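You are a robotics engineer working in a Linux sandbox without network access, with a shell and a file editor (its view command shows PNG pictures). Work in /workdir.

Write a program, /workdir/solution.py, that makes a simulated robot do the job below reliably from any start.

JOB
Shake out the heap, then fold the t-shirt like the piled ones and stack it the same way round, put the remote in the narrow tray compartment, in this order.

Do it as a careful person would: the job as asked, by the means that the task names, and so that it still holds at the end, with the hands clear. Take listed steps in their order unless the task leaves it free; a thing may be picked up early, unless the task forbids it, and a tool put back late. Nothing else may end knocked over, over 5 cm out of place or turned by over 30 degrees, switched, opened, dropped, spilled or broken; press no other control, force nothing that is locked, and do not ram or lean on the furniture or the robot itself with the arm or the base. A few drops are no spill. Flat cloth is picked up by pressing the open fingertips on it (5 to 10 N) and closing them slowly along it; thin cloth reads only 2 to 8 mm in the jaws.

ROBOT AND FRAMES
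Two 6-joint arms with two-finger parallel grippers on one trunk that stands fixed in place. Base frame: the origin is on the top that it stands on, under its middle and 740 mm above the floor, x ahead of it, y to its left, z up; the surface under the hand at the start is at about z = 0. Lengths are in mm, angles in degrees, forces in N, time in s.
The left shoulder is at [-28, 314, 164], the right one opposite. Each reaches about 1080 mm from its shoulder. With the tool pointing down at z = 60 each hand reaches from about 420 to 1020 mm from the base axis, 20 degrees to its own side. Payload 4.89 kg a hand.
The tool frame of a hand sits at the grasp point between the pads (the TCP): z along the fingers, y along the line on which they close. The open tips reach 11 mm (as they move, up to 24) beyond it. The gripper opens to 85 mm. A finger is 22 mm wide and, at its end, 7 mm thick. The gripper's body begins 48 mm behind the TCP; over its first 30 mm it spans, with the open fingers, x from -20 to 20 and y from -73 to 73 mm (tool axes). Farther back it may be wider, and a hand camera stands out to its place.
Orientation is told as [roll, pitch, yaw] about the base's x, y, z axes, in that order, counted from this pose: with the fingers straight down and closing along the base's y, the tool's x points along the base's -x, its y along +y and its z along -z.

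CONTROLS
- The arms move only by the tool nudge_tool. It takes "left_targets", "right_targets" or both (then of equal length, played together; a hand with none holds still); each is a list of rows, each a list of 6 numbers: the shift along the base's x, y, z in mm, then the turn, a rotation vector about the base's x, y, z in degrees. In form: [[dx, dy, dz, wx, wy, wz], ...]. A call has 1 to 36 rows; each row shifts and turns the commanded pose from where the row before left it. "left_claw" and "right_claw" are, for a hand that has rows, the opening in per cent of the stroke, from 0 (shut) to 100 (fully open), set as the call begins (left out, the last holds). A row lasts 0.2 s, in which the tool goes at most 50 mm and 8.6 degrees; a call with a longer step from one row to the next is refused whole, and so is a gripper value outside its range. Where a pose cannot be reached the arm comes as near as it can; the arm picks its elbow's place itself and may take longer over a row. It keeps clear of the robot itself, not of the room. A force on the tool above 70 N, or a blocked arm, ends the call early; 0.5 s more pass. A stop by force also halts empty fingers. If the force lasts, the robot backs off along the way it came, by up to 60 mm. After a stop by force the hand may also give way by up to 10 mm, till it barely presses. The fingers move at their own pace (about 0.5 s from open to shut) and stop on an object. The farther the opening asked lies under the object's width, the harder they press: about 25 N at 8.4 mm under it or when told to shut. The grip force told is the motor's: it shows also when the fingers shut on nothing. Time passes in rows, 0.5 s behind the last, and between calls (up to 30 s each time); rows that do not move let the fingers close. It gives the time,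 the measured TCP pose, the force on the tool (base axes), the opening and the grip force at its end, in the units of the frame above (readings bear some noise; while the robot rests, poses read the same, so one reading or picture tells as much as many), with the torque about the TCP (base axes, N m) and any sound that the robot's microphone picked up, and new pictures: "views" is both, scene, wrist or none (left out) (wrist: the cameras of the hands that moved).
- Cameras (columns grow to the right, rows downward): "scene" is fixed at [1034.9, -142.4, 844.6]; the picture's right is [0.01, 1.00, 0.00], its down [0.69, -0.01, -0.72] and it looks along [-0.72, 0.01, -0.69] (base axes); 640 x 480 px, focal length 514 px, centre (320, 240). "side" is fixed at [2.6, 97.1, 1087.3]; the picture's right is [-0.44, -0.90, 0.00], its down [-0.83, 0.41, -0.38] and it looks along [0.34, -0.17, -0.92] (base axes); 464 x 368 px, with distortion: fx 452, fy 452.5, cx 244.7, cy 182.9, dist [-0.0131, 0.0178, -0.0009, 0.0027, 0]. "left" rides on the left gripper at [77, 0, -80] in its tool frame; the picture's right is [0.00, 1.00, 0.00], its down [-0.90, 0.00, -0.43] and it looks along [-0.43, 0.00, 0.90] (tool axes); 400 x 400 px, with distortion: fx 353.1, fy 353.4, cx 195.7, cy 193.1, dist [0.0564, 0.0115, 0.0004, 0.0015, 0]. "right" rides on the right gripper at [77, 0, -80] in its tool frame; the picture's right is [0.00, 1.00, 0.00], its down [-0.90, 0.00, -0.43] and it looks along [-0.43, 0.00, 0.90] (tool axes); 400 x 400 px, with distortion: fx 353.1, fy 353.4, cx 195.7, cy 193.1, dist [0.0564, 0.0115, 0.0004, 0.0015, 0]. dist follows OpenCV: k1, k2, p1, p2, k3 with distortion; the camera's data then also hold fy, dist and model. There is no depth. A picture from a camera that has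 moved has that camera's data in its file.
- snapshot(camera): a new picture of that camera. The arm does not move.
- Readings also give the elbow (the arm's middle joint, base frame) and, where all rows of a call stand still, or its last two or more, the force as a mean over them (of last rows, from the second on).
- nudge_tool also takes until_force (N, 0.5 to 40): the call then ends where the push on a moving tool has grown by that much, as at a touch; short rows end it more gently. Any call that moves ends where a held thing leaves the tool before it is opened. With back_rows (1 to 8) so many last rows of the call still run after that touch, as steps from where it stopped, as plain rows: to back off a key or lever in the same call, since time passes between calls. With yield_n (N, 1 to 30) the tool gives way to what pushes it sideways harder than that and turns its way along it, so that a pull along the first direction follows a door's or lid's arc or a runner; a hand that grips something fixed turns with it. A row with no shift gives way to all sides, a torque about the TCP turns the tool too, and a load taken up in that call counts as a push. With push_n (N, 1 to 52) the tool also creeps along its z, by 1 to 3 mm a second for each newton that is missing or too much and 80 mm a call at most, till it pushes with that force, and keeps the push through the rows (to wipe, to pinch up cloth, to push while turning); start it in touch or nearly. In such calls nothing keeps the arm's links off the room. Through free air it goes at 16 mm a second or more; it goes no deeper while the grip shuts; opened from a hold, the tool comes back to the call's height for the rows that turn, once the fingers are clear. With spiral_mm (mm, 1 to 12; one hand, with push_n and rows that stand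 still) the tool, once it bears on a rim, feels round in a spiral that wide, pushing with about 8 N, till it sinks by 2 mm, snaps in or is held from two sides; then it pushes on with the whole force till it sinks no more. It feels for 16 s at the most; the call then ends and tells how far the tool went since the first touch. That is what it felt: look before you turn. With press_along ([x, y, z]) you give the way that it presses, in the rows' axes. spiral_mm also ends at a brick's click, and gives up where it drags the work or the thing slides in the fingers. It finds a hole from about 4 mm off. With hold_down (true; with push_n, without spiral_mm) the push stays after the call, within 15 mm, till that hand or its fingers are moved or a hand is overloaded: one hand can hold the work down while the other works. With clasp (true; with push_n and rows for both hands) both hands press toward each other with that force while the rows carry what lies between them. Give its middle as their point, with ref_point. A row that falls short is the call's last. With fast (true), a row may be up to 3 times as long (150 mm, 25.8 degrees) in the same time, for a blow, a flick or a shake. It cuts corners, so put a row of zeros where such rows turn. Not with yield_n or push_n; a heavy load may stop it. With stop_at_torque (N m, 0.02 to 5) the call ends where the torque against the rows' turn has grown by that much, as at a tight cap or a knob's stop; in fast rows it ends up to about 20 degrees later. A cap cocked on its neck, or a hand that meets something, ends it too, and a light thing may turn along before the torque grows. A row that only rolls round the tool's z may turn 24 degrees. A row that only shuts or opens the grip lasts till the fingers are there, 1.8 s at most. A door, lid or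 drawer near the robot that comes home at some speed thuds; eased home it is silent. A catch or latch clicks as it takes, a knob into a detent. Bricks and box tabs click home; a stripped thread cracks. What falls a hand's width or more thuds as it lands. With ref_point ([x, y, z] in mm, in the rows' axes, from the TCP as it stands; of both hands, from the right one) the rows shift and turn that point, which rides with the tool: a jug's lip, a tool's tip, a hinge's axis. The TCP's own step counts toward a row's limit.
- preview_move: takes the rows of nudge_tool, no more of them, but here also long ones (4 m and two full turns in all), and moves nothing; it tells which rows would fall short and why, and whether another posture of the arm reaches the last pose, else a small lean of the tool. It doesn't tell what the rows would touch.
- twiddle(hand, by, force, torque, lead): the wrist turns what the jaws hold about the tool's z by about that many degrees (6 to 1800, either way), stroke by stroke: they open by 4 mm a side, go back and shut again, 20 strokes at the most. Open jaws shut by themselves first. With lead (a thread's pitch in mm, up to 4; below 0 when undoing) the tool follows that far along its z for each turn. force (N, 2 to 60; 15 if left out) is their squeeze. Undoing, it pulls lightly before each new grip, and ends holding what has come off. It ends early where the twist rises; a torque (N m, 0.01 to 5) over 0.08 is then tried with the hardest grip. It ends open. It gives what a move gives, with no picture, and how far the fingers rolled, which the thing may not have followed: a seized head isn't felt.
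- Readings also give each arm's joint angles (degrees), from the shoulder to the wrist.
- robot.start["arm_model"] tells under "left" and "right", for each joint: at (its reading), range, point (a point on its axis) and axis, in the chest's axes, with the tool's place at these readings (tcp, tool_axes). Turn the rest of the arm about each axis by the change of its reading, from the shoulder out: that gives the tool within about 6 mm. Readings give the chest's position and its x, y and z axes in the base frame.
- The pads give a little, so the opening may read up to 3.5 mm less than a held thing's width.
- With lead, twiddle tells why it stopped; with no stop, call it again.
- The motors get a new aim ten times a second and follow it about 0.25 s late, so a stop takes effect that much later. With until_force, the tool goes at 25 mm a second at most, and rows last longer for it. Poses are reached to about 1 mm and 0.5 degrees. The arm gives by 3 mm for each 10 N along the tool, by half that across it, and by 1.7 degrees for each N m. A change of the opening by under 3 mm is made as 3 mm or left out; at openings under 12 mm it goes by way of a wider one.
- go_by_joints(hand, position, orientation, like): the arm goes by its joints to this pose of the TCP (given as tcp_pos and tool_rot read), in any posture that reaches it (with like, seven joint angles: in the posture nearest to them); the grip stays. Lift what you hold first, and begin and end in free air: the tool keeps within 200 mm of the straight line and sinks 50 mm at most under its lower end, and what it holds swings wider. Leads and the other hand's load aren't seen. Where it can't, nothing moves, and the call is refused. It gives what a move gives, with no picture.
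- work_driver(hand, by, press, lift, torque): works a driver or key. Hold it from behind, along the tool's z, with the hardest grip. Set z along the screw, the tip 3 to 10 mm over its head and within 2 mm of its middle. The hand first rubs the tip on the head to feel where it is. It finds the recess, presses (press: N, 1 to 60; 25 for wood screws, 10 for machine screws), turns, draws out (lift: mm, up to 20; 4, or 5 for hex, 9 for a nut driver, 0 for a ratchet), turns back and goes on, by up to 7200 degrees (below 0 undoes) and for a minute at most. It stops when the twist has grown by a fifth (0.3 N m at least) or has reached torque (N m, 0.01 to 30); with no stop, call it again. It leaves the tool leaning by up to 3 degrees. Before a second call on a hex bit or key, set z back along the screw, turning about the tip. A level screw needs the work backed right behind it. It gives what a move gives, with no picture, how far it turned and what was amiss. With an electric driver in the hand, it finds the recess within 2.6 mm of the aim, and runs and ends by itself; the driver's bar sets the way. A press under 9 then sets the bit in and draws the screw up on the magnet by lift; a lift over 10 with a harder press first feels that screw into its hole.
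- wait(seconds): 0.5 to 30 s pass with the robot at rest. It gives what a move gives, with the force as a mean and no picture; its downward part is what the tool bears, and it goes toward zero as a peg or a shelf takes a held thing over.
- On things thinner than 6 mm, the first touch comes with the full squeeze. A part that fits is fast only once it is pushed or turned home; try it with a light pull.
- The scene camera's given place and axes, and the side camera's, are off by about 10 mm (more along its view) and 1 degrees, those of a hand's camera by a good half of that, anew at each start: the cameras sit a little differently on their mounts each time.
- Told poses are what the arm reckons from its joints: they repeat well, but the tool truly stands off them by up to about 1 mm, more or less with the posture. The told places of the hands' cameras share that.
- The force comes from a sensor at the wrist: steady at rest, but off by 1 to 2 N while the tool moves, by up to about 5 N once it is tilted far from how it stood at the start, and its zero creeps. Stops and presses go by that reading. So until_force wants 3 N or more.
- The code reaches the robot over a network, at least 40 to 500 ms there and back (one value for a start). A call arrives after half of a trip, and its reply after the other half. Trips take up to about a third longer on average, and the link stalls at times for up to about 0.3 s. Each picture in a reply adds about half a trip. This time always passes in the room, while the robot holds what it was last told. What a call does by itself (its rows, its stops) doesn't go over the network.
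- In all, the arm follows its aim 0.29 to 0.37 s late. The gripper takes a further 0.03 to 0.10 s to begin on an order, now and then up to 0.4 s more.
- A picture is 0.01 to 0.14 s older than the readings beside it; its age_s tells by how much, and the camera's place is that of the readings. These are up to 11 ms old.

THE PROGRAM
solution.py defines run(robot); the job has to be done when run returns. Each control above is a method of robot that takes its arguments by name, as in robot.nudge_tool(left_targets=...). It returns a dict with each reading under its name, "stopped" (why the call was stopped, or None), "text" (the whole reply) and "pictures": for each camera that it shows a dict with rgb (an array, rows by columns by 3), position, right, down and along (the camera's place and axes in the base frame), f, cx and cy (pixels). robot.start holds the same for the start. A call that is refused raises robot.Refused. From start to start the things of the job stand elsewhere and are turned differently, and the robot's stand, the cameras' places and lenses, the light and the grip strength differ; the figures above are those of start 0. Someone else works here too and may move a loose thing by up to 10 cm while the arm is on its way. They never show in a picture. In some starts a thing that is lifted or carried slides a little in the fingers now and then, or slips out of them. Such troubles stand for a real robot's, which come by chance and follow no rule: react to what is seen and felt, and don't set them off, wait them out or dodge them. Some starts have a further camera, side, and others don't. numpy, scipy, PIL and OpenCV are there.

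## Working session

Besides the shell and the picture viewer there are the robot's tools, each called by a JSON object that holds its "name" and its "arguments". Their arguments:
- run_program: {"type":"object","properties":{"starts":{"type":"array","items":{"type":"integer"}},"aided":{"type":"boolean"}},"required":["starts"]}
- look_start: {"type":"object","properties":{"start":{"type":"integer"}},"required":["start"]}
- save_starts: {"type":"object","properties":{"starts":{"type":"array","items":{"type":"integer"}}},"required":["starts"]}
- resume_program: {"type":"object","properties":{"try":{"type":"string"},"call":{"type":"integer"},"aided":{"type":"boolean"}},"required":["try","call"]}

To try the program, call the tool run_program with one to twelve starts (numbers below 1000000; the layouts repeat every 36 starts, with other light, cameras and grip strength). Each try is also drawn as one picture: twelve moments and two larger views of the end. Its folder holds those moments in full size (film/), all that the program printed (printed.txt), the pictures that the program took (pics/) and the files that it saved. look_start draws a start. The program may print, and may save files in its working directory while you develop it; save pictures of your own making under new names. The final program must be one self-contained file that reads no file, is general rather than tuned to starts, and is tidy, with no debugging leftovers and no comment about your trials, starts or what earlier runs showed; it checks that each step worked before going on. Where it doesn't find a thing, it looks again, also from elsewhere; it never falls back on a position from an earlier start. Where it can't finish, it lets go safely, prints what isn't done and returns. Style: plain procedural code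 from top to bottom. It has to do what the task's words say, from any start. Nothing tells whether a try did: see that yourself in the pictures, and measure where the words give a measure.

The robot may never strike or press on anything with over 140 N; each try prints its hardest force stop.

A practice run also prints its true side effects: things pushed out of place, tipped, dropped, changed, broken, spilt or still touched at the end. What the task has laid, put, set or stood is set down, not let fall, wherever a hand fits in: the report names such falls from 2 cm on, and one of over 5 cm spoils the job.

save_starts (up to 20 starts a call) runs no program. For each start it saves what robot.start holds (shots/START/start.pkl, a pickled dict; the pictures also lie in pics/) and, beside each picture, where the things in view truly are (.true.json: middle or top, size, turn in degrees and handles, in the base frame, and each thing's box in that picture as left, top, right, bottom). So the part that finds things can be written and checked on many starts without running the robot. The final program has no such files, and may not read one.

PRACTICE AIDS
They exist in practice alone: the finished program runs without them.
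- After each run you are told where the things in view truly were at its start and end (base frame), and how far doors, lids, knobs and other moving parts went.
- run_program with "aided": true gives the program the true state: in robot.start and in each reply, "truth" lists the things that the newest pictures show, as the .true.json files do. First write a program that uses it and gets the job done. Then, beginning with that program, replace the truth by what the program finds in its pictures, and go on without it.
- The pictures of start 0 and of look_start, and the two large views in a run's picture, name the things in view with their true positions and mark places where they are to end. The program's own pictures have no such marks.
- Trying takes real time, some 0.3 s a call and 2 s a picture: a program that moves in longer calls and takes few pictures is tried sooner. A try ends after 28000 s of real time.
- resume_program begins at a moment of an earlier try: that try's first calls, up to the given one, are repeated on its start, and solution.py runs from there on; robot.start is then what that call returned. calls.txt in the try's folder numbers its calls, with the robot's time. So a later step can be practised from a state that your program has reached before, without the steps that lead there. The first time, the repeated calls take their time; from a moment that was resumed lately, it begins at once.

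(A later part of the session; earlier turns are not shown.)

```bash
cd /workdir && sed -n 1,520p solution.py
```

```text
"""Shake out a heaped t-shirt, fold it, stack it on the pile, and put the remote in the tray."""
import cv2
import numpy as np
from scipy.optimize import least_squares
from scipy.spatial import cKDTree
from scipy.spatial.transform import Rotation

HANDS = ("left", "right")
SIDE = {"left": 1.0, "right": -1.0}
UP = np.array([0.0, 0.0, 1.0])
FREE = (np.nan, np.nan)
state = {}


class Setback(Exception):
    """A step did not work, and the job has to be taken up again from a fresh look."""


# ---------------------------------------------------------------- plane geometry
# A frame is [x, y, bearing]. In it, u runs along the bearing and v to the left of that.

def unit(v):
    return v / np.maximum(np.linalg.norm(v, axis=-1, keepdims=True), 1e-9)


def heading(degrees):
    return np.array([np.cos(np.radians(degrees)), np.sin(np.radians(degrees))])


def bearing(v):
    return np.degrees(np.arctan2(v[1], v[0]))


def wrapped(degrees, period=360.0):
    return (degrees + period / 2) % period - period / 2


def local(points, frame):
    return (points - frame[:2]) @ np.c_[heading(frame[2]), heading(frame[2] + 90)]


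def placed(uv, frame):
    return frame[:2] + np.asarray(uv, float) @ np.array([heading(frame[2]), heading(frame[2] + 90)])


def box_around(points):
    """The smallest box round the points: a frame at its middle along its longer side, and its size."""
    middle, size, angle = cv2.minAreaRect(points.astype(np.float32))
    return np.r_[middle, angle + 90 * (size[0] < size[1])], np.sort(size)[::-1]


def box_corners(frame, size):
    return placed(np.array([[-1, -1], [1, -1], [1, 1], [-1, 1]]) * size / 2, frame)


def beyond_box(points, frame, size):
    """How far each point lies outside the box."""
    return (np.abs(local(points, frame)) - size / 2).max(axis=-1)


# ---------------------------------------------------------------- the arms
# A pose is [x, y, z, yaw, lean x, lean y] of the shut fingertips: the tool points down, is turned by
# the yaw, and its wrist then leans toward the vector (lean x, lean y) by that length in degrees.

ARM_FOOT = np.array([60.0, -420.0, 164.0])
UPPER_ARM, FOREARM, WRIST_OFFSET, WRIST_LINK, HAND_LENGTH = 425.0, 392.0, 134.0, 100.0, 242.0
TIP_LENGTH = 24.0
WALL_X, TABLE_FRONT = -222.0, 555.0
CABINET = np.array([(550.0, -640.0, 235.0), (485.0, -720.0, 140.0)])
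POLE = np.vstack([np.linspace([0, 0, 80], [-100, 0, 800], 14), [[0, 0, 30], [25, 0, 90], [-60, 0, 80]]])
POLE_RADII = np.r_[np.full(14, 26.0), 52, 35, 40]
LIMBS = [(2, 70), (3, 65), (7, 50), (3, 62), (7, 45), (3, 45), (3, 45), (4, 44), (3, 25), (2, 26), (1, 22), (2, 12)]
RADII = np.repeat([radius for _, radius in LIMBS], [count for count, _ in LIMBS]).astype(float)
LEANS = np.array([(13.0 * (i + j % 2 / 2), 11.3 * j) for i in range(-6, 7) for j in range(-6, 7)])
LEANS = LEANS[np.linalg.norm(LEANS, axis=1) < 67]


def pose_at(xy, z, yaw, lean=FREE):
    return np.array([xy[0], xy[1], z, yaw, lean[0], lean[1]], float)


def swing(lean):
    lean = np.atleast_2d(lean)
    return Rotation.from_rotvec(np.c_[-lean[:, 1], lean[:, 0], np.zeros(len(lean))], degrees=True)


def tool_axes(poses):
    """The tool's axes (columns, in the base frame) for each pose."""
    poses = np.atleast_2d(poses)
    twist = Rotation.from_rotvec(np.outer(poses[:, 3], UP), degrees=True)
    return (swing(poses[:, 4:]) * twist).as_matrix() * [-1, 1, -1]


def pose_now(hand):
    reading = state["reading"]
    turn = Rotation.from_euler("xyz", reading[hand + "_tool_rot"], degrees=True)
    up = turn.apply(UP)
    lean = unit(up[:2]) * np.degrees(np.arccos(np.clip(up[2], -1, 1)))
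    yaw = (swing(lean).inv() * turn).as_rotvec(degrees=True)[0, 2]
    joints = reading[hand + "_joint angles"]
    yaw += 360 * np.round((SIDE[hand] * (joints[6] - joints[0]) - yaw) / 360)
    return np.r_[reading[hand + "_tcp_pos"] - TIP_LENGTH * up, yaw, lean]


def least_gap(a, a_radii, b, b_radii):
    """The least distance between two sets of balls."""
    square = (a * a).sum(-1)[..., :, None] + (b * b).sum(-1)[..., None, :] - 2 * a @ np.swapaxes(b, -1, -2)
    return (np.sqrt(np.maximum(square, 0)) - a_radii[:, None] - b_radii).min(axis=(-1, -2))


def arm_shape(hand, poses):
    """For each pose: the arm as balls, and the room in mm that its limits and the fixtures leave it."""
    poses = np.atleast_2d(poses) * [1, -SIDE[hand], 1, -SIDE[hand], 1, -SIDE[hand]]
    x, y, z = np.moveaxis(tool_axes(poses), 2, 0)
    tcp = poses[:, :3] - TIP_LENGTH * z
    wrist = tcp - HAND_LENGTH * z
    away = wrist - ARM_FOOT
    radius = np.hypot(away[:, 0], away[:, 1])
    pan = np.arctan2(away[:, 1], away[:, 0]) - np.arcsin(WRIST_OFFSET / np.maximum(radius, WRIST_OFFSET))
    ahead = np.c_[np.cos(pan), np.sin(pan), np.zeros(len(pan))]
    aside = np.cross(UP, ahead)
    out = unit(np.cross(z, aside))
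    fore = wrist - WRIST_LINK * out - WRIST_OFFSET * aside
    span = np.linalg.norm(fore - ARM_FOOT, axis=1)
    bend = np.arccos(np.clip((span ** 2 + UPPER_ARM ** 2 - FOREARM ** 2) / (2 * span * UPPER_ARM), -1, 1))
    lift = np.arctan2(fore[:, 2] - ARM_FOOT[2], ((fore - ARM_FOOT) * ahead).sum(1)) + bend
    elbow = ARM_FOOT + UPPER_ARM * (np.cos(lift)[:, None] * ahead + np.sin(lift)[:, None] * UP)
    foot = np.broadcast_to(ARM_FOOT, tcp.shape)
    ends = [(foot - 100 * UP, foot), (foot, foot + 153 * aside), (foot + 138 * aside, elbow + 138 * aside),
            (elbow + 153 * aside, elbow), (elbow + 7 * aside, fore + 7 * aside), (fore, fore + 134 * aside),
            (wrist - 110 * out, wrist), (wrist - 10 * z, tcp - 95 * z),
            (tcp - 58 * z - 55 * y, tcp - 58 * z + 55 * y), (tcp + 55 * x - 110 * z, tcp + 85 * x - 92 * z),
            (tcp - 52 * x - 100 * z,) * 2, (tcp - 22 * y, tcp + 22 * y)]
    balls = np.concatenate([np.linspace(*pair, count, axis=1) for pair, (count, _) in zip(ends, LIMBS)], axis=1)
    balls *= [1, -SIDE[hand], 1]

    roll = np.degrees(np.arctan2((np.cross(x, out) * z).sum(1), -(x * out).sum(1)))
    roll += 360 * np.round((np.degrees(pan) - poses[:, 3] - roll) / 360)
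    limb, size = balls[:, 5:], RADII[5:]
    cabinet = np.maximum(0, (limb - CABINET[:, None, None]) * [-1, 1, 1])
    table = np.maximum(0, limb[:, :-8, ::2] - [TABLE_FRONT, 0])
    room = np.min([
        (limb[..., 0] - size).min(1) - WALL_X + 10,
        (np.linalg.norm(cabinet, axis=3) - size).min((0, 2)),
        (np.linalg.norm(table, axis=2) - size[:-8]).min(1) + 15,
        least_gap(limb, size, POLE, POLE_RADII) + 10,
        least_gap(balls[:, :12], RADII[:12], balls[:, 25:], RADII[25:]),
        least_gap(balls[:, 15:25], RADII[15:25], balls[:, 32:], RADII[32:]) + 10,
        1.5 * (UPPER_ARM + FOREARM + 8 - span), span - 105, radius - 150,
        3 * (177 - np.abs(roll)), 300 * (0.99 - np.abs((z * aside).sum(1)) ** 2)], axis=0)
    return balls, room


def crowding(room):
    """What it costs to leave an arm so little room."""
    return (np.maximum(0, 55 - room) / 12) ** 2 + 8 * np.maximum(0, 28 - room)


def room_for(paths):
    """The least room left along paths of equal length; a hand without one stays where it is."""
    shapes = {hand: arm_shape(hand, paths.get(hand, pose_now(hand))) for hand in HANDS}
    between = least_gap(shapes["left"][0], RADII, shapes["right"][0], RADII)
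    return np.min([between] + [shapes[hand][1] for hand in paths], axis=0)


def best_poses(options, hover=0.0):
    """From {hand: (poses, costs)}, the poses that suit the arms best together, and their cost.
    Each has to leave room also when it is higher by hover."""
    kept = {}
    for hand in HANDS:
        poses, costs = options.get(hand, (pose_now(hand)[None], np.zeros(1)))
        balls, room = arm_shape(hand, poses)
        if hand in options:
            costs = costs + crowding(np.minimum(room, arm_shape(hand, shifted(poses, z=hover))[1]))
        order = np.argsort(costs)[:30]
        kept[hand] = poses[order], balls[order], costs[order]
    gaps = least_gap(kept["left"][1][:, None], RADII, kept["right"][1][None], RADII)
    total = kept["left"][2][:, None] + kept["right"][2] + crowding(gaps)
    pick = dict(zip(HANDS, np.unravel_index(total.argmin(), total.shape)))
    return {hand: kept[hand][0][pick[hand]] for hand in options}, total.min()


def cheapest_chain(costs, leans):
    """Picks one lean for each key pose, so that the costs and the changes of lean stay low."""
    total, came_from = costs[0], []
    for k in range(1, len(costs)):
        steps = total[:, None] + ((leans[k - 1][:, None] - leans[k][None]) ** 2).sum(2) / 250
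        came_from.append(steps.argmin(0))
        total = steps.min(0) + costs[k]
    chain = [total.argmin()]
    for back in came_from[::-1]:
        chain.append(back[chain[-1]])
    return chain[::-1]


def plan(ways, step=45.5, loose=False, origins=None):
    """Rows of poses along each hand's waypoints. Leans are chosen where a waypoint leaves them FREE,
    on the way to such a waypoint, and with loose on the way to all."""
    keys = {hand: [origins[hand] if origins else pose_now(hand)] for hand in ways}
    given = {hand: [True] for hand in ways}
    for k in range(max(map(len, ways.values()))):
        legs = {hand: (keys[hand][-1], way[min(k, len(way) - 1)]) for hand, way in ways.items()}
        length = max(max(np.linalg.norm((b - a)[:3]) / step, np.linalg.norm(np.nan_to_num(b - a)[3:]) / 8)
                     for a, b in legs.values())
        count = max(1, int(np.ceil(length / 2)))
        if length == 0 and k < max(map(len, ways.values())) - 1 and all(np.isnan(b[4]) for _, b in legs.values()):
            continue
        for hand, (a, b) in legs.items():
            ends = np.where(np.isnan(a), b, a), b
            keys[hand] += list(np.linspace(*ends, count + 1)[1:])
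            fixed = not np.isnan(b[4])
            given[hand] += [fixed and not loose and not np.isnan(a[4])] * (count - 1) + [fixed]

    choices, balls, costs = {}, {}, {}
    for hand in ways:
        choices[hand] = [key[None] if fixed else np.c_[np.tile(key[:4], (len(LEANS), 1)), LEANS]
                         for key, fixed in zip(keys[hand], given[hand])]
        cuts = np.cumsum([len(c) for c in choices[hand]])[:-1]
        every = np.vstack(choices[hand])
        shape, room = arm_shape(hand, every)
        low = every[:, 2] < 40
        if low.any():
            room[low] = np.minimum(room[low], arm_shape(hand, shifted(every[low], z=60))[1])
        balls[hand] = np.split(shape, cuts)
        costs[hand] = np.split(crowding(room) + (every[:, 4:] ** 2).sum(1) / 1500, cuts)
    chosen = {hand: [arm_shape(hand, pose_now(hand))[0][0]] * len(keys[next(iter(ways))])
              for hand in HANDS if hand not in ways}
    for hand in list(ways) * len(ways):
        other = chosen.get(HANDS[hand == "left"])
        extra = [0 if other is None else crowding(least_gap(b, RADII, other[k], RADII))
                 for k, b in enumerate(balls[hand])]
        chain = cheapest_chain([c + e for c, e in zip(costs[hand], extra)], [c[:, 4:] for c in choices[hand]])
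        chosen[hand] = [b[i] for b, i in zip(balls[hand], chain)]
        keys[hand] = [c[i] for c, i in zip(choices[hand], chain)]

    paths = {hand: [] for hand in ways}
    for k in range(1, len(keys[next(iter(ways))])):
        legs = {hand: keys[hand][k - 1:k + 1] for hand in ways}
        count = int(np.ceil(max(max(np.linalg.norm((b - a)[:3]) / step, np.linalg.norm(turns_along([a, b])) / 8.2)
                                for a, b in legs.values()) - 0.01))
        for hand, (a, b) in legs.items():
            paths[hand] += list(np.linspace(a, b, max(count, not paths[hand]) + 1)[1:])
    return {hand: np.array(path) for hand, path in paths.items()}


def turns_along(poses):
    axes = Rotation.from_matrix(tool_axes(np.array(poses)))
    return (axes[1:] * axes[:-1].inv()).as_rotvec(degrees=True)


def rows_of(poses):
    """The rows of a nudge that leads from the first pose through the others."""
    tcp = poses[:, :3] - TIP_LENGTH * tool_axes(poses)[:, :, 2]
    return np.c_[np.diff(tcp, axis=0), turns_along(poses)].tolist()


def play(paths, jaws=None, **options):
    """Runs rows of poses. jaws gives openings in mm."""
    count = len(next(iter(paths.values())))
    for first in range(0, count, 36):
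        call = dict(options)
        for hand, path in paths.items():
            before = path[first - 1] if first else pose_now(hand)
            call[hand + "_targets"] = rows_of(np.vstack([before, path[first:first + 36]]))
            if first == 0 and hand in (jaws or {}):
                call[hand + "_claw"] = min(100.0, jaws[hand] / 0.85)
                state["shut"][hand] = jaws[hand] == 0
        state["reading"] = state["robot"].nudge_tool(**call)
        if state["reading"]["stopped"]:
            break
    return state["reading"]


def leave_room(paths):
    return room_for(paths).min() >= min(12, room_for({hand: pose_now(hand) for hand in paths}).min() - 3)


def in_reach(paths):
    """Whether the robot itself expects to get through the paths."""
    call = {}
    for hand, path in paths.items():
        picks = np.linspace(0, len(path) - 1, min(36, len(path))).round().astype(int)
        call[hand + "_targets"] = rows_of(np.vstack([pose_now(hand), path[picks]]))
    return "fall short" not in state["robot"].preview_move(**call)["text"]


def follow(paths, jaws=None, **options):
    """Runs rows of poses if they leave the arms room, and makes sure that the hands got to the end."""
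    if not leave_room(paths):
        raise Setback("the arms have no room for a move")
    reading = play(paths, jaws, **options)
    miss = max(np.linalg.norm(pose_now(hand)[:3] - path[-1, :3]) for hand, path in paths.items())
    if miss > 12:
        raise Setback("a move fell short: %s" % (reading["stopped"] or "out of reach"))
    return reading


def move(ways, jaws=None, step=45.5, loose=False, **options):
    return follow(plan(ways, step, loose), jaws, **options)


def rest(hands, jaws=None, rows=1, **options):
    return play({hand: np.tile(pose_now(hand), (rows, 1)) for hand in hands}, jaws, **options)


def shifted(pose, xy=(0, 0), z=0.0):
    return pose + np.r_[xy, z, 0, 0, 0]


def opening(hand):
    return state["reading"][hand + "_opening"]


# ---------------------------------------------------------------- the hands

PINCH_OPENING = 36.0
PARKED = {"left": pose_at((450, 470), 280, -20, (0, 0)), "right": pose_at((450, -480), 300, 40, (0, 0))}


def holds(hand):
    return state["shut"][hand] and opening(hand) > 1.0


def check_hold(hands):
    if not all(holds(hand) for hand in hands):
        raise Setback("the cloth slipped out of a hand")


def travelling(goals, clear=125.0, then=None):
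    """The paths that take empty hands up, across and down to their goals, and on to the poses in then.
    Where they would be in each other's way they go in turn, or by way of their parking places."""
    best = None
    for order in ("together", "left", "right", "around"):
        ways = {}
        for hand, goal in goals.items():
            here = pose_now(hand)
            risen = pose_at(here, max(clear, here[2]), here[3])
            over = pose_at(goal, max(clear, goal[2]), goal[3]) if goal[2] < clear else goal
            between = {"together": [], hand: [over], "around": [PARKED[hand]]}.get(order, [risen])
            ways[hand] = [risen] + between + [over, goal] + ([then[hand]] if then else [])
        paths = plan(ways, loose=True)
        room = room_for(paths).min()
        if best is None or room > best[0] + 3:
            best = room, paths
        if room > 26:
            break
    return best[1]


def travel(goals, jaws=None):
    return follow(travelling(goals), jaws)


def pinch_options(hand, level, spot, closing, liked_yaw=None):
    """Poses that set the open fingertips on that level at the spot, closing along that bearing."""
    poses, costs = [], []
    yaw_now = pose_now(hand)[3]
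    for twist in (0, -15, 15):
        side = heading(closing + twist + 90)
        for tilt in (0, -12, 12, -24, 24, -35, 35, -45, 45):
            height = level + 11 * abs(np.sin(np.radians(tilt))) - 1
            for turn in (-360, -180, 0, 180):
                yaw = (closing + 90) % 180 + twist + turn
                poses.append(pose_at(spot - 6 * np.sign(tilt) * side, height, yaw, side * tilt))
                turning = abs(yaw - yaw_now) / 180 if liked_yaw is None else ((yaw - liked_yaw) / 70) ** 2
                costs.append(tilt ** 2 / 300 + twist ** 2 / 100 + turning)
    return np.array(poses), np.array(costs)


def pinch_poses(spots, level=0.0):
    """The best poses, and their cost, for pinches at {hand: (spot, closing bearing[, liked yaw])}."""
    return best_poses({hand: pinch_options(hand, level, *spot) for hand, spot in spots.items()}, hover=40)


def approaching(goals, level=0.0):
    """The paths that bring the hands to just above their pinches."""
    return travelling({hand: shifted(goal, z=40) for hand, goal in goals.items()}, 125 + level,
                      {hand: shifted(goal, z=11 + level / 2) for hand, goal in goals.items()})


def can_pinch(goals):
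    paths = {hand: np.vstack([path, goals[hand]]) for hand, path in approaching(goals).items()}
    return leave_room(paths) and in_reach(paths)


def press_down(goals, force=7.0):
    """Lowers the hands until each presses with that force or is at its goal."""
    pending = dict(goals)
    for _ in goals:
        rows = max(1 + int(abs(pose_now(hand)[2] - goal[2]) / 3.2) for hand, goal in pending.items())
        paths = {hand: np.linspace(pose_now(hand), goal, rows + 1)[1:] for hand, goal in pending.items()}
        stopped = play(paths, until_force=force)["stopped"] or ""
        pending = {hand: goal for hand, goal in pending.items() if hand not in stopped}
        if not stopped or not pending:
            break


def pinch(spots, width=PINCH_OPENING, level=0.0):
    """Pinches cloth off a top at that level, and tells whether every hand got hold of it."""
    goals, _ = pinch_poses(spots, level)
    follow(approaching(goals, level), dict.fromkeys(goals, width))
    pending = goals
    for attempt in range(2):
        if attempt:
            play({hand: shifted(pose_now(hand), z=2)[None] for hand in pending}, dict.fromkeys(pending, width))
        press_down({hand: shifted(goal, z=-1 - attempt) for hand, goal in pending.items()})
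        rest(pending, dict.fromkeys(pending, 0.0))
        pending = {hand: goal for hand, goal in pending.items()
                   if not holds(hand) or state["reading"][hand + "_grip_force"] < 12}
        if not pending:
            break
    if all(holds(hand) for hand in goals):
        return True
    release(goals)
    return False


def release(hands, width=26.0, away=(0, 0)):
    """Opens the jaws and draws them out of the cloth, first toward away and then up."""
    rest(hands, dict.fromkeys(hands, width))
    away = np.array(away, float)
    poses = {hand: pose_now(hand) for hand in hands}
    move({hand: [shifted(pose, 0.7 * away, 14), pose_at(pose[:2] + away, pose[2] + 60, pose[3])]
          for hand, pose in poses.items()})


def hold_now(poses=None):
    """How the two hands stand: their middle, the bearing and distance from right to left, their own yaws."""
    left, right = (poses[hand] if poses else pose_now(hand) for hand in HANDS)
    angle = 90 + wrapped(bearing(left - right) - 90)
    yaws = {"left": left[3] - angle, "right": right[3] - angle}
    return (left + right)[:2] / 2, angle, np.linalg.norm((left - right)[:2]), yaws


def carrying(stations, width=None, step=45.5, origins=None):
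    """The paths that carry cloth between the hands through stations (middle, height, bearing from right to left)."""
    _, _, width_now, yaws = hold_now(origins)
    reach = (width or width_now) / 2
    return plan({hand: [pose_at(np.array(middle) + SIDE[hand] * heading(angle) * reach, z, yaws[hand] + angle)
                        for middle, z, angle in stations] for hand in HANDS}, step, origins=origins)


def carry(stations, width=None, step=45.5):
    follow(carrying(stations, width, step))
    check_hold(HANDS)


def pull_taut(most):
    """Draws the hands apart until the cloth pulls, by most at the most, and eases off again."""
    outward = {hand: SIDE[hand] * heading(hold_now()[1]) for hand in HANDS}
    steps = np.arange(4.0, most / 2 + 4, 4.0)
    play({hand: np.array([shifted(pose_now(hand), step * outward[hand]) for step in steps]) for hand in HANDS},
         until_force=3.0)
    play({hand: shifted(pose_now(hand), -6 * outward[hand])[None] for hand in HANDS})
    check_hold(HANDS)


def shake(hands):
    """Flicks the hanging shirt up and down, along a slant that leaves the arms room."""
    for out in (50, 20, -20, -50):
        flicks = ([(out, 50)] * 2 + [(-0.4 * out, -10)] * 2) * 2 + [(0, 0)] * 2
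        paths = {hand: np.array([shifted(pose_now(hand), (dx, 0), dz) for dx, dz in flicks]) for hand in hands}
        if room_for(paths).min() > 20:
            follow(paths, fast=True)
            break
    check_hold(hands)


# ---------------------------------------------------------------- the cameras
# Pictures from the hand cameras are redrawn as maps of a level plane, rows along x and columns along y.

CELL = 2.0
GRID = np.stack(np.meshgrid(np.arange(-60, 700, CELL), np.arange(-760, 580, CELL), indexing="ij"), axis=-1)
VIEW_HEIGHT = 585.0
WORK_VIEW = ("right", (425, -165))
VIEWS = {"left": [("left", xy) for xy in ((390, 260), (400, 60), (300, 360), (450, 420))],
         "right": [("right", xy) for xy in ((440, -430), (425, -165), (300, -540), (400, -20))]}
PILE_TOP, STACK_TOP, REMOTE_TOP, TRAY_TOP = 46.0, 58.0, 25.0, 24.0
REMOTE_SIZE, TRAY_SIZE = np.array([110.0, 40.0]), np.array([350.0, 235.0])
COMPARTMENT_SIZE, COMPARTMENT_OFFSET = np.array([70.0, 220.0]), 135.0


def take_picture(hand, xy, height=VIEW_HEIGHT, yaw=0.0):
    """A picture from above xy, or None if the arm cannot get there. The camera looks straight down."""
    other = HANDS[hand == "left"]
    view = pose_at(np.array(xy) + 26 * heading(yaw), height - 127, yaw, 25 * heading(yaw))
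    try:
        travel({hand: view, other: PARKED[other]}, {hand: 85.0})
    except Setback:
        return None
    return dict(rest([hand], views="wrist")["pictures"][hand], hand=hand)


def camera_of(picture, mount=None):
    """The camera's place and axes, corrected for how it sits on its mount."""
    mount = state["mount"][picture["hand"]] if mount is None else mount
    axes = np.c_[picture["right"], picture["down"], picture["along"]]
    return picture["position"] + axes @ mount[:3], axes @ Rotation.from_rotvec(mount[3:], degrees=True).as_matrix()


def colours_at(picture, points, z):
    """The picture's colours at an array of points on the level z; NaN where it does not show them."""
    place, axes = camera_of(picture)
    rays = (np.dstack([points, np.full(points.shape[:2], z)]) - place) @ axes
    x, y = np.moveaxis(np.clip(rays[..., :2] / np.maximum(rays[..., 2:], 1), -0.9, 0.9), -1, 0)
    k1, k2, p1, p2, k3 = picture.get("dist", np.zeros(5))
    square = x * x + y * y
    radial = 1 + square * (k1 + square * (k2 + square * k3))
    columns = picture["cx"] + picture["f"] * (x * radial + 2 * p1 * x * y + p2 * (square + 2 * x * x))
    rows = picture["cy"] + picture.get("fy", picture["f"]) * (y * radial + 2 * p2 * x * y + p1 * (square + 2 * y * y))
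    rgb = cv2.GaussianBlur(np.asarray(picture["rgb"], np.float32), (3, 3), 0.7)
    return cv2.remap(rgb, columns.astype(np.float32), rows.astype(np.float32), cv2.INTER_LINEAR,
                     borderValue=(np.nan,) * 3)


def shrunk(mask, size):
    return cv2.erode(mask.astype(np.uint8), np.ones((size, size))) > 0


def patches(mask, seeds, colours, least_area):
```

```bash
cd /workdir && sed -n 520,940p solution.py
```

```text
def patches(mask, seeds, colours, least_area):
    """The filled patches of a mask that hold seeds, largest first, each with whether all of it is in view."""
    seen = shrunk(np.isfinite(colours[..., 0]), 5)
    clean = cv2.morphologyEx(mask.astype(np.uint8), cv2.MORPH_OPEN, np.ones((2, 2)), anchor=(0, 0))
    clean = np.roll(clean, (1, 1), axis=(0, 1)) & mask
    contours, _ = cv2.findContours(clean, cv2.RETR_EXTERNAL, cv2.CHAIN_APPROX_NONE)
    found = []
    for contour in sorted(contours, key=cv2.contourArea, reverse=True):
        if cv2.contourArea(contour) * CELL ** 2 < least_area:
            break
        patch = cv2.drawContours(np.zeros_like(clean), [contour], -1, 1, -1) > 0
        if seeds[patch].mean() > 0.25:
            found.append((patch, seen[patch].all()))
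    return found


def cloth_patches(picture, z, allowed=True):
    """The patches of teal cloth, each with its white print and whether all of it is in view."""
    colours = colours_at(picture, GRID, z)
    red, green, blue = np.moveaxis(colours, -1, 0)
    teal = (green - red) / (green + red + 20) * (blue > 0.75 * green) * (blue < 1.4 * green) * allowed
    found = []
    for patch, whole in patches(teal > 0.14, teal > 0.24, colours, 2500):
        tint = min(1.06, np.median(blue[patch] / green[patch].clip(1)))
        white = shrunk(patch, 5) & (red > 2.2 * np.median(red[patch]) + 10) & (blue > 0.85 * tint * red) & (teal < 0.14)
        found.append((patch, white, whole))
    return found


def remote_in(picture):
    """The cells of the yellow remote, if all of it shows."""
    colours = colours_at(picture, GRID, REMOTE_TOP / 2)
    red, green, blue = np.moveaxis(colours, -1, 0)
    yellow = (1 - (blue + 3) / (red + 3)) * (green > 0.6 * red) * (red > 35)
    for level in (0.55, 0.49, 0.43):
        for patch, whole in patches(yellow > level, yellow > level + 0.07, colours, 2500):
            hull = cv2.convexHull(np.argwhere(patch)[:, ::-1].astype(np.int32))
            cells = GRID[cv2.fillConvexPoly(np.zeros(patch.shape, np.uint8), hull, 1) > 0]
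            if whole and np.abs(box_around(cells)[1] - REMOTE_SIZE - 4).max() < 13:
                return cells
    return None


def pile_in(picture, z):
    """The cells of the pile and of the largest blot of its print, if all of the pile shows."""
    disc = cv2.getStructuringElement(cv2.MORPH_ELLIPSE, (17, 17))
    for patch, white, whole in sorted(cloth_patches(picture, z), key=lambda found: -found[1].sum()):
        blots = cv2.morphologyEx(white.astype(np.uint8), cv2.MORPH_OPEN, disc)
        count, labels, stats, _ = cv2.connectedComponentsWithStats(blots)
        if whole and count > 1 and patch.sum() > 0.75 * box_around(GRID[patch])[1].prod() / CELL ** 2:
            return GRID[patch], GRID[labels == 1 + stats[1:, cv2.CC_STAT_AREA].argmax()]
    return None


def ripple(picture, plain):
    """By how many per cent the brightness of the stack ripples over the cells marked plain."""
    light = np.log(np.nan_to_num(colours_at(picture, GRID, STACK_TOP)[..., 1]) + 5) * plain
    fine, coarse = (cv2.GaussianBlur(light, (0, 0), blur)[plain] / cv2.GaussianBlur(1.0 * plain, (0, 0), blur)[plain]
                    for blur in (1.5, 6))
    return 100 * np.std(fine - coarse)


def stack_in(picture):
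    """The cloth that lies where the pile is: its cells and those of its print in the pile's frame, and its ripple."""
    places = local(GRID, state["pile"])
    for patch, white, whole in cloth_patches(picture, STACK_TOP):
        if whole and beyond_box(GRID[patch], state["pile"], state["pile size"]).min() < -50:
            plain = shrunk(patch, 11) & shrunk(~white, 7) & (np.linalg.norm(places + (120, 0), axis=-1) > 75)
            return places[patch], places[white], ripple(picture, plain)
    return None


def pile_views():
    return ([("left", state["pile"][:2] + (85, 0))] if "pile" in state else []) + VIEWS["left"]


def search(views, finder, name):
    """Looks from one view after another until the finder has something; gives that and the picture."""
    for view in views * 2:
        picture = take_picture(*view)
        found = None if picture is None else finder(picture)
        if found is not None:
            return found, picture
    raise Setback("the %s is nowhere to be seen" % name)


def landmark_in(picture):
    """A well-defined point for each camera: the middle of the pile's print, or of the remote."""
    if picture["hand"] == "left":
        found = pile_in(picture, PILE_TOP)
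        return None if found is None else np.r_[found[1].mean(0), PILE_TOP]
    cells = remote_in(picture)
    return None if cells is None else np.r_[cells.mean(0), REMOTE_TOP / 2]


def landmark_misfits(mount, sightings):
    """How far the places of one landmark in several pictures disagree, with the camera mounted so."""
    spots = []
    for picture, ray, z in sightings:
        place, axes = camera_of(picture, mount)
        spots.append(place[:2] + (axes @ ray)[:2] * (z - place[2]) / (axes @ ray)[2])
    return np.r_[(spots - np.mean(spots, axis=0)).ravel() / 0.7, mount / [4, 4, 4, 0.5, 0.5, 0.5]]


def calibrate(hand):
    """Finds how the hand's camera sits on its mount, from views of one landmark from several sides."""
    views = [(570, -80, 30, 70), (570, 0, 40, -150), (570, 0, 40, 150), (570, 80, 30, -70),
             (410, 80, 10, 10), (400, 0, 10, 0)]
    for _ in range(3):
        mark, _ = search(VIEWS[hand], landmark_in, "pile" if hand == "left" else "remote")
        sightings = []
        for height, yaw, ahead, aside in views:
            xy = placed((ahead, -SIDE[hand] * aside), np.r_[mark[:2], -SIDE[hand] * yaw])
            picture = take_picture(hand, xy, height, -SIDE[hand] * yaw)
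            point = None if picture is None else landmark_in(picture)
            if point is not None:
                place, axes = camera_of(picture)
                sightings.append((picture, (point - place) @ axes, point[2]))
        if len(sightings) >= 4:
            fit = least_squares(landmark_misfits, np.zeros(6), args=(sightings,))
            if np.abs(fit.fun).max() < 5:
                state["mount"][hand] = fit.x
                return


def rim_contrast(picture, frames):
    """For each frame, how much brighter it is just outside a tray lying there than on its rim."""
    edge = np.linspace(-0.42, 0.42, 14)
    ring = np.vstack([np.c_[edge, np.full(14, side / 2)][:, ::order] for side in (-1, 1) for order in (-1, 1)])
    outward = np.trunc(2 * ring)
    rings = (np.array([placed(ring * TRAY_SIZE + step * outward, frame) for frame in frames]) for step in (-3, 3))
    inside, outside = (np.log(colours_at(picture, points, TRAY_TOP)[..., 0] + 8) for points in rings)
    return np.nan_to_num(outside - inside).mean(axis=1)


def find_tray():
    """Looks at the tray, and notes where it and its narrow compartment are. Gives the pile's frame and size.
    The pile's frame points from its collar to its fold; the print lies toward the fold."""
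    (cells, blot), picture = search(pile_views(), lambda picture: pile_in(picture, PILE_TOP - 12), "pile")
    pile, size = box_around(cells)
    pile[2] = wrapped(pile[2] + 180 * (local(blot.mean(0), pile)[0] < 0))
    before = state.get("tray", pile)[2]
    tray = np.r_[pile[:2], before + wrapped(pile[2] - before, 90)]
    for reach, count in (((52, 24, 6), (27, 13, 9)), ((4, 4, 1.5), (9, 9, 7))):
        steps = np.stack(np.meshgrid(*map(np.linspace, -np.array(reach), reach, count)), axis=-1).reshape(-1, 3)
        frames = np.c_[placed(steps[:, :2], tray), tray[2] + steps[:, 2]]
        tray = frames[rim_contrast(picture, frames).argmax()]
    free_end = -np.sign(local(pile[:2], tray)[0])
    state.update(tray=tray, compartment=np.r_[placed((free_end * COMPARTMENT_OFFSET, 0), tray), tray[2]])
    return pile, size


def find_pile():
    """Notes how the bare pile lies, and where its print is."""
    state["pile"], state["pile size"] = find_tray()
    (_, state["print"], _), _ = search(pile_views(), stack_in, "pile")


def look_at_shirt(z=4.0):
    """The loose shirt from above: its cells, its outline, and the area of print that shows."""
    allowed = beyond_box(GRID, state["pile"], state["pile size"]) > 12
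    views = [WORK_VIEW] + VIEWS["right"]
    shirt = None
    for _ in range(len(views)):
        picture = take_picture(*views.pop(0))
        if picture is None:
            continue
        remote = remote_in(picture)
        if remote is not None:
            state["remote"] = box_around(remote)[0]
        shift = (GRID - camera_of(picture)[0][:2]) * PILE_TOP / VIEW_HEIGHT
        found = cloth_patches(picture, z, allowed & (beyond_box(GRID - shift, state["pile"], state["pile size"]) > 12))
        if found:
            patch, white, whole = found[0]
            rim = patch & ~shrunk(patch, 3)
            again = shirt is not None
            shirt = {"cells": GRID[patch], "outline": GRID[rim], "patch": patch, "print": white.sum() * CELL ** 2}
            if whole or again:
                break
            middle = (shirt["cells"].min(0) + shirt["cells"].max(0)) / 2
            views.insert(0, ("right", np.clip(middle + (50, 0), (330, -520), (460, -20))))
    if shirt is None:
        raise Setback("the shirt is nowhere to be seen")
    return shirt


# ---------------------------------------------------------------- the shirt's shape
# The shirt's frame has its origin in the middle of the hem and points to the collar.

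HALF_WIDTH, LENGTH, SPAN = 157.0, 420.0, 476.0
TAPER = 10.0
EDGES = np.array([(u, side * v) for side in (1, -1) for u, v in np.vstack([
    np.linspace((60, HALF_WIDTH), (225, HALF_WIDTH), 18), np.linspace((386, 122), (409, 64), 10)])])
COLLAR = np.array([(u, side * v) for side in (1, -1) for u, v in ((-15, 76), (-12, 68), (-7, 60), (0, 52), (-4, 45),
                                                                  (-9, 37), (-13, 25), (-15, 10))])
HEM_BEARINGS = {"hem and sleeve": -90, "sleeve and hem": 90}


def find_hem(shirt):
    """The frame in which the outline is most like a hem between two side seams, and how like (up to 1).
    Where the last hold tells which way the shirt should lie, other bearings count for less."""
    coarse = cv2.resize(shirt["patch"].astype(np.float32), None, fx=0.5, fy=0.5, interpolation=cv2.INTER_AREA)
    offsets = np.stack(np.meshgrid(*[np.arange(-60, 61) * 2 * CELL] * 2, indexing="ij"), axis=-1)
    best = -1, None
    expected = HEM_BEARINGS.get(state["last hold"])
    for angle in range(-180, 180, 4):
        u, v = np.moveaxis(local(offsets, np.array([0, 0, angle])), -1, 0)
        outside = np.where(u < 125, np.maximum(-u, np.abs(v) - HALF_WIDTH), np.inf)
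        inner, outer = np.abs(outside + 22) < 14, np.abs(outside - 22) < 14
        likeness = cv2.filter2D(coarse, -1, inner / inner.sum() - outer / outer.sum(), borderType=cv2.BORDER_CONSTANT)
        likeness -= 0.12 * (expected is not None and abs(angle - expected) > 42)
        if likeness.max() > best[0]:
            row, column = np.unravel_index(likeness.argmax(), likeness.shape)
            best = likeness.max(), np.r_[GRID[2 * row, 2 * column], angle]
    return best[1], best[0]


def pinchable(shirt):
    """The cells of cloth where open fingers find bare table around them."""
    cells = shirt["cells"]
    free = (cells[:, 0] < TABLE_FRONT - 17) & (cells[:, 0] > 135) & (cells[:, 1] > -660)
    free &= beyond_box(cells, state["tray"], TRAY_SIZE) > 28
    free &= beyond_box(cells, state["remote"], REMOTE_SIZE) > 28
    if not free.any():
        raise Setback("the shirt lies where it cannot be pinched")
    return cells[free]


def corner_spot(cells, worth):
    """A place to pinch, just inside the cell that is worth most."""
    return cells[np.linalg.norm(cells - cells[worth.argmax()], axis=1) < 25].mean(0)


def spot_near(cells, tip):
    return corner_spot(cells, -np.linalg.norm(cells - tip, axis=1))


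def hem_spot(cells, frame, side):
    u, v = local(cells, frame).T
    return corner_spot(cells, side * v - u - 2 * np.maximum(0, u - 110))


def sleeve_spot(cells, frame, side):
    u, v = local(cells, frame).T
    return corner_spot(cells, side * v + 0.1 * u - 2 * np.maximum(0, np.abs(u - 320) - 70))


def sleeve_reach(shirt, frame, side):
    u, v = local(shirt["outline"], frame).T
    return np.max(side * v, where=np.abs(u - 320) < 90, initial=0)


def farthest_ends(cells):
    hull = cv2.convexHull(cells.astype(np.float32))[:, 0]
    lengths = np.linalg.norm(hull[:, None] - hull, axis=2)
    return hull[list(np.unravel_index(lengths.argmax(), lengths.shape))].astype(float)


def find_collar(shirt, frame):
    """The middle between the collar's tips."""
    u, v = local(shirt["outline"], frame).T
    steps = np.stack(np.meshgrid(np.arange(-18, 13, 1.5), np.arange(-45, 46, 1.5)), axis=-1).reshape(-1, 2)
    places = placed(steps + (np.max(u, where=np.abs(v) < 80, initial=0), 0), frame)
    outline = cKDTree(shirt["outline"])
    collars = [placed(COLLAR, np.r_[0, 0, frame[2] + turn]) for turn in (-8, -4, 0, 4, 8)]
    misfits = [np.minimum(outline.query(places[:, None] + collar)[0], 8).mean(axis=1) for collar in collars]
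    return places[np.min(misfits, axis=0).argmin()]


def collar_frame(collar, angle):
    return np.r_[collar - LENGTH * heading(angle), angle]


def edge_line(shirt, frame, side, begin=70.0, end=375.0):
    """How far from the axis a straight edge on this side lies, at the begin and at the end."""
    u, v = local(shirt["outline"], frame).T
    marks = np.linspace(begin, end, 12)
    reach = np.array([np.max(side * v, where=np.abs(u - mark) < 6, initial=-np.inf) for mark in marks])
    seen = np.isfinite(reach)
    if seen.sum() < 8:
        raise Setback("the shirt has lost its shape")
    return np.polyval(np.polyfit(marks[seen], reach[seen], 1), [begin, end])


def along_seams(shirt, frame):
    """The frame of the flat shirt: from midway between its side seams through its collar."""
    for _ in range(2):
        left, right = (edge_line(shirt, frame, side, 70, 190).mean() for side in (1, -1))
        collar = find_collar(shirt, frame)
        frame = collar_frame(collar, bearing(collar - placed((130, (left - right) / 2), frame)))
    return frame


def along_creases(shirt, frame, sides):
    """The frame of a shirt that is folded on these sides: along the creases, through the collar."""
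    for _ in range(2):
        frame = collar_frame(find_collar(shirt, frame), frame[2])
        slopes = [side * (np.diff(edge_line(shirt, frame, side))[0] - TAPER) / 305 for side in sides]
        frame = collar_frame(placed((LENGTH, 0), frame), frame[2] + np.degrees(np.arctan(np.mean(slopes))))
    return frame


def ready_to_fold(shirt, repeats):
    """The shirt's frame if it lies flat and face down with its collar away from the robot, else None.
    The more often it had to be laid down again, the less is asked of it."""
    frame, likeness = find_hem(shirt)
    if likeness < 0.85 or shirt["print"] > 400 or abs(wrapped(frame[2])) > 25:
        return None
    frame = along_seams(shirt, frame)
    misfit = np.percentile(cKDTree(shirt["outline"]).query(placed(EDGES, frame))[0], 88)
    cells = pinchable(shirt)
    hem = np.mean([local(hem_spot(cells, frame, side), frame)[0] for side in (1, -1)])
    sleeve = min(sleeve_reach(shirt, frame, side) for side in (1, -1))
    if misfit < 16 + 3 * repeats and hem < 19 + 6 * repeats and sleeve > 172 - 5 * repeats:
        return frame
    return None


def ends_face_down(shirt, left, right):
    """Whether the shirt will lie face down after a hold by these places. What lies behind the hands turns over."""
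    turns_over = local(shirt["cells"].mean(0), np.r_[right, bearing(left - right)])[1] > 0
    return turns_over == (shirt["print"] > 400), turns_over


def open_holds(shirt, frame):
    """The holds for a shirt whose hem shows. Turning it over curls the edge between the hands, so that is
    done by a sleeve's very tip. A curled hem only comes straight when the shirt hangs by both sleeves."""
    hems, sleeves, hem_tips, sleeve_tips = (np.array([spot(cells, frame, side) for side in (1, -1)])
                                            for cells in (pinchable(shirt), shirt["cells"])
                                            for spot in (hem_spot, sleeve_spot))
    hem_misses, sleeve_misses = (np.linalg.norm(miss, axis=1) / 12 for miss in (hems - hem_tips, sleeves - sleeve_tips))
    again, sideways = state["last hold"] == "hem", state["last hold"] in HEM_BEARINGS
    curled = again and local(find_collar(shirt, frame), frame)[0] < LENGTH - 18
    found = []
    for k in (0, 1):
        face_down, turns_over = ends_face_down(shirt, hems[k], hems[1 - k])
        more = 5.0 if turns_over or curled else 3.2 if not face_down else 2.5 * again
        found.append((hems[k], hems[1 - k], "hem", more + hem_misses.max()))
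        face_down, _ = ends_face_down(shirt, sleeves[k], sleeves[1 - k])
        found.append((sleeves[k], sleeves[1 - k], "sleeves", 2.6 if face_down else 3.4))
        for left, right, kind in ((hems[k], sleeves[k], "hem and sleeve"), (sleeves[k], hems[k], "sleeve and hem")):
            face_down, turns_over = ends_face_down(shirt, left, right)
            more = (1.9 if face_down and not curled else 5.0) - abs(local(sleeves[k], frame)[1]) / SPAN
            found.append((left, right, kind, more + hem_misses[k] + turns_over * (sleeve_misses[k] + 2 * sideways)))
    return found


def corner_holds(shirt):
    """The holds for a shirt that was laid down half open: what hung lowest is a corner, and
    the sharpest other tip at a side's length from it is most likely the next corner."""
    cells = pinchable(shirt)
    tips = cv2.approxPolyDP(cv2.convexHull(shirt["cells"].astype(np.float32)), 6, True)[:, 0].astype(float)
    spots = np.array([spot_near(cells, tip) for tip in tips])
    cover = (np.linalg.norm(shirt["cells"] - tips[:, None], axis=2) < 65).sum(1) * CELL ** 2 / (np.pi * 65 ** 2)
    promise = tips[:, 0] / 1700 - cover - np.linalg.norm(spots - tips, axis=1) / 900
    lowest = np.argmax(tips[:, 0] / 500 - cover)
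    found = []
    for k, length in enumerate(np.linalg.norm(tips - tips[lowest], axis=1)):
        more = 1 + 10 * (promise.max() - promise[k]) + max(0, 280 - length) / 30 + max(0, length - 370) / 250
        for left, right in ((spots[k], spots[lowest]), (spots[lowest], spots[k])):
            found.append((left, right, "corners", more + 0.4 * (not ends_face_down(shirt, left, right)[0])))
    return found


def possible_holds(shirt):
    """Pairs of places by which two hands may open the shirt further. Each comes as the spots for the left
    and the right hand, what kind of hold it is, and how many more holds it is likely to need."""
    frame, likeness = find_hem(shirt)
    area = len(shirt["cells"]) * CELL ** 2
    plain = likeness > (0.76 if state["last hold"] in HEM_BEARINGS else 0.87)
    if plain and area > (0.55 if likeness > 0.96 else 0.7) * 2 * HALF_WIDTH * LENGTH:
        return open_holds(shirt, frame)
    if state["last hold"] is not None and area > 0.48 * 2 * HALF_WIDTH * LENGTH:
        return corner_holds(shirt)
    cells = pinchable(shirt)
    ends = farthest_ends(cells)
    if np.linalg.norm(ends[1] - ends[0]) < 385 or state["last hold"] is not None:
        return []
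    first, last = (spot_near(cells, end) for end in ends)
    return [(first, last, "ends", 3), (last, first, "ends", 3)]


# ---------------------------------------------------------------- shaking the shirt out

MOST_HOLDS = 64
LAY_Y = -172.0
LAY_END = {"hem": (170.0, 0.0), "hem and sleeve": (200.0, -20.0), "sleeve and hem": (218.0, 20.0),
           "sleeves": (200.0, 0.0), "corners": (200.0, 0.0), "ends": (225.0, 0.0)}


def free_strip():
    """The y at which the remote ends and the y at which the tray begins."""
    return box_corners(state["remote"], REMOTE_SIZE)[:, 1].max(), box_corners(state["tray"], TRAY_SIZE)[:, 1].min()


def lay_line():
    """The y along which the middle of the shirt is laid."""
    return min(LAY_Y, free_strip()[1] - SPAN / 2 - 18)


def shake_and_trail(way_up):
    """Lifts the shirt in the right hand, shakes it, and lays it out in a line across the table."""
    yaw = pose_now("right")[3]
    move({"right": way_up + [pose_at((400, -250), 520, yaw)]})
    shake(["right"])
    end = (330, min(20, free_strip()[1] - 50))
    move({"right": [pose_at((275, -500), 490, yaw), pose_at((290, -290), 250, yaw), pose_at(end, 12, yaw)]})
    release(["right"])


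def failures_at(spots):
    """How often a pinch at these spots has failed since the shirt last moved."""
    return sum(all(np.abs(failed[hand][0] - spots[hand][0]).max() < 25 for hand in spots)
               for failed in state["failed pinches"] if failed.keys() == spots.keys())


def take_hold(spots):
    state["failed pinches"].append(spots)
    if not pinch(spots):
        return False
    state.update({"last hold": None, "failed pinches": []})
```

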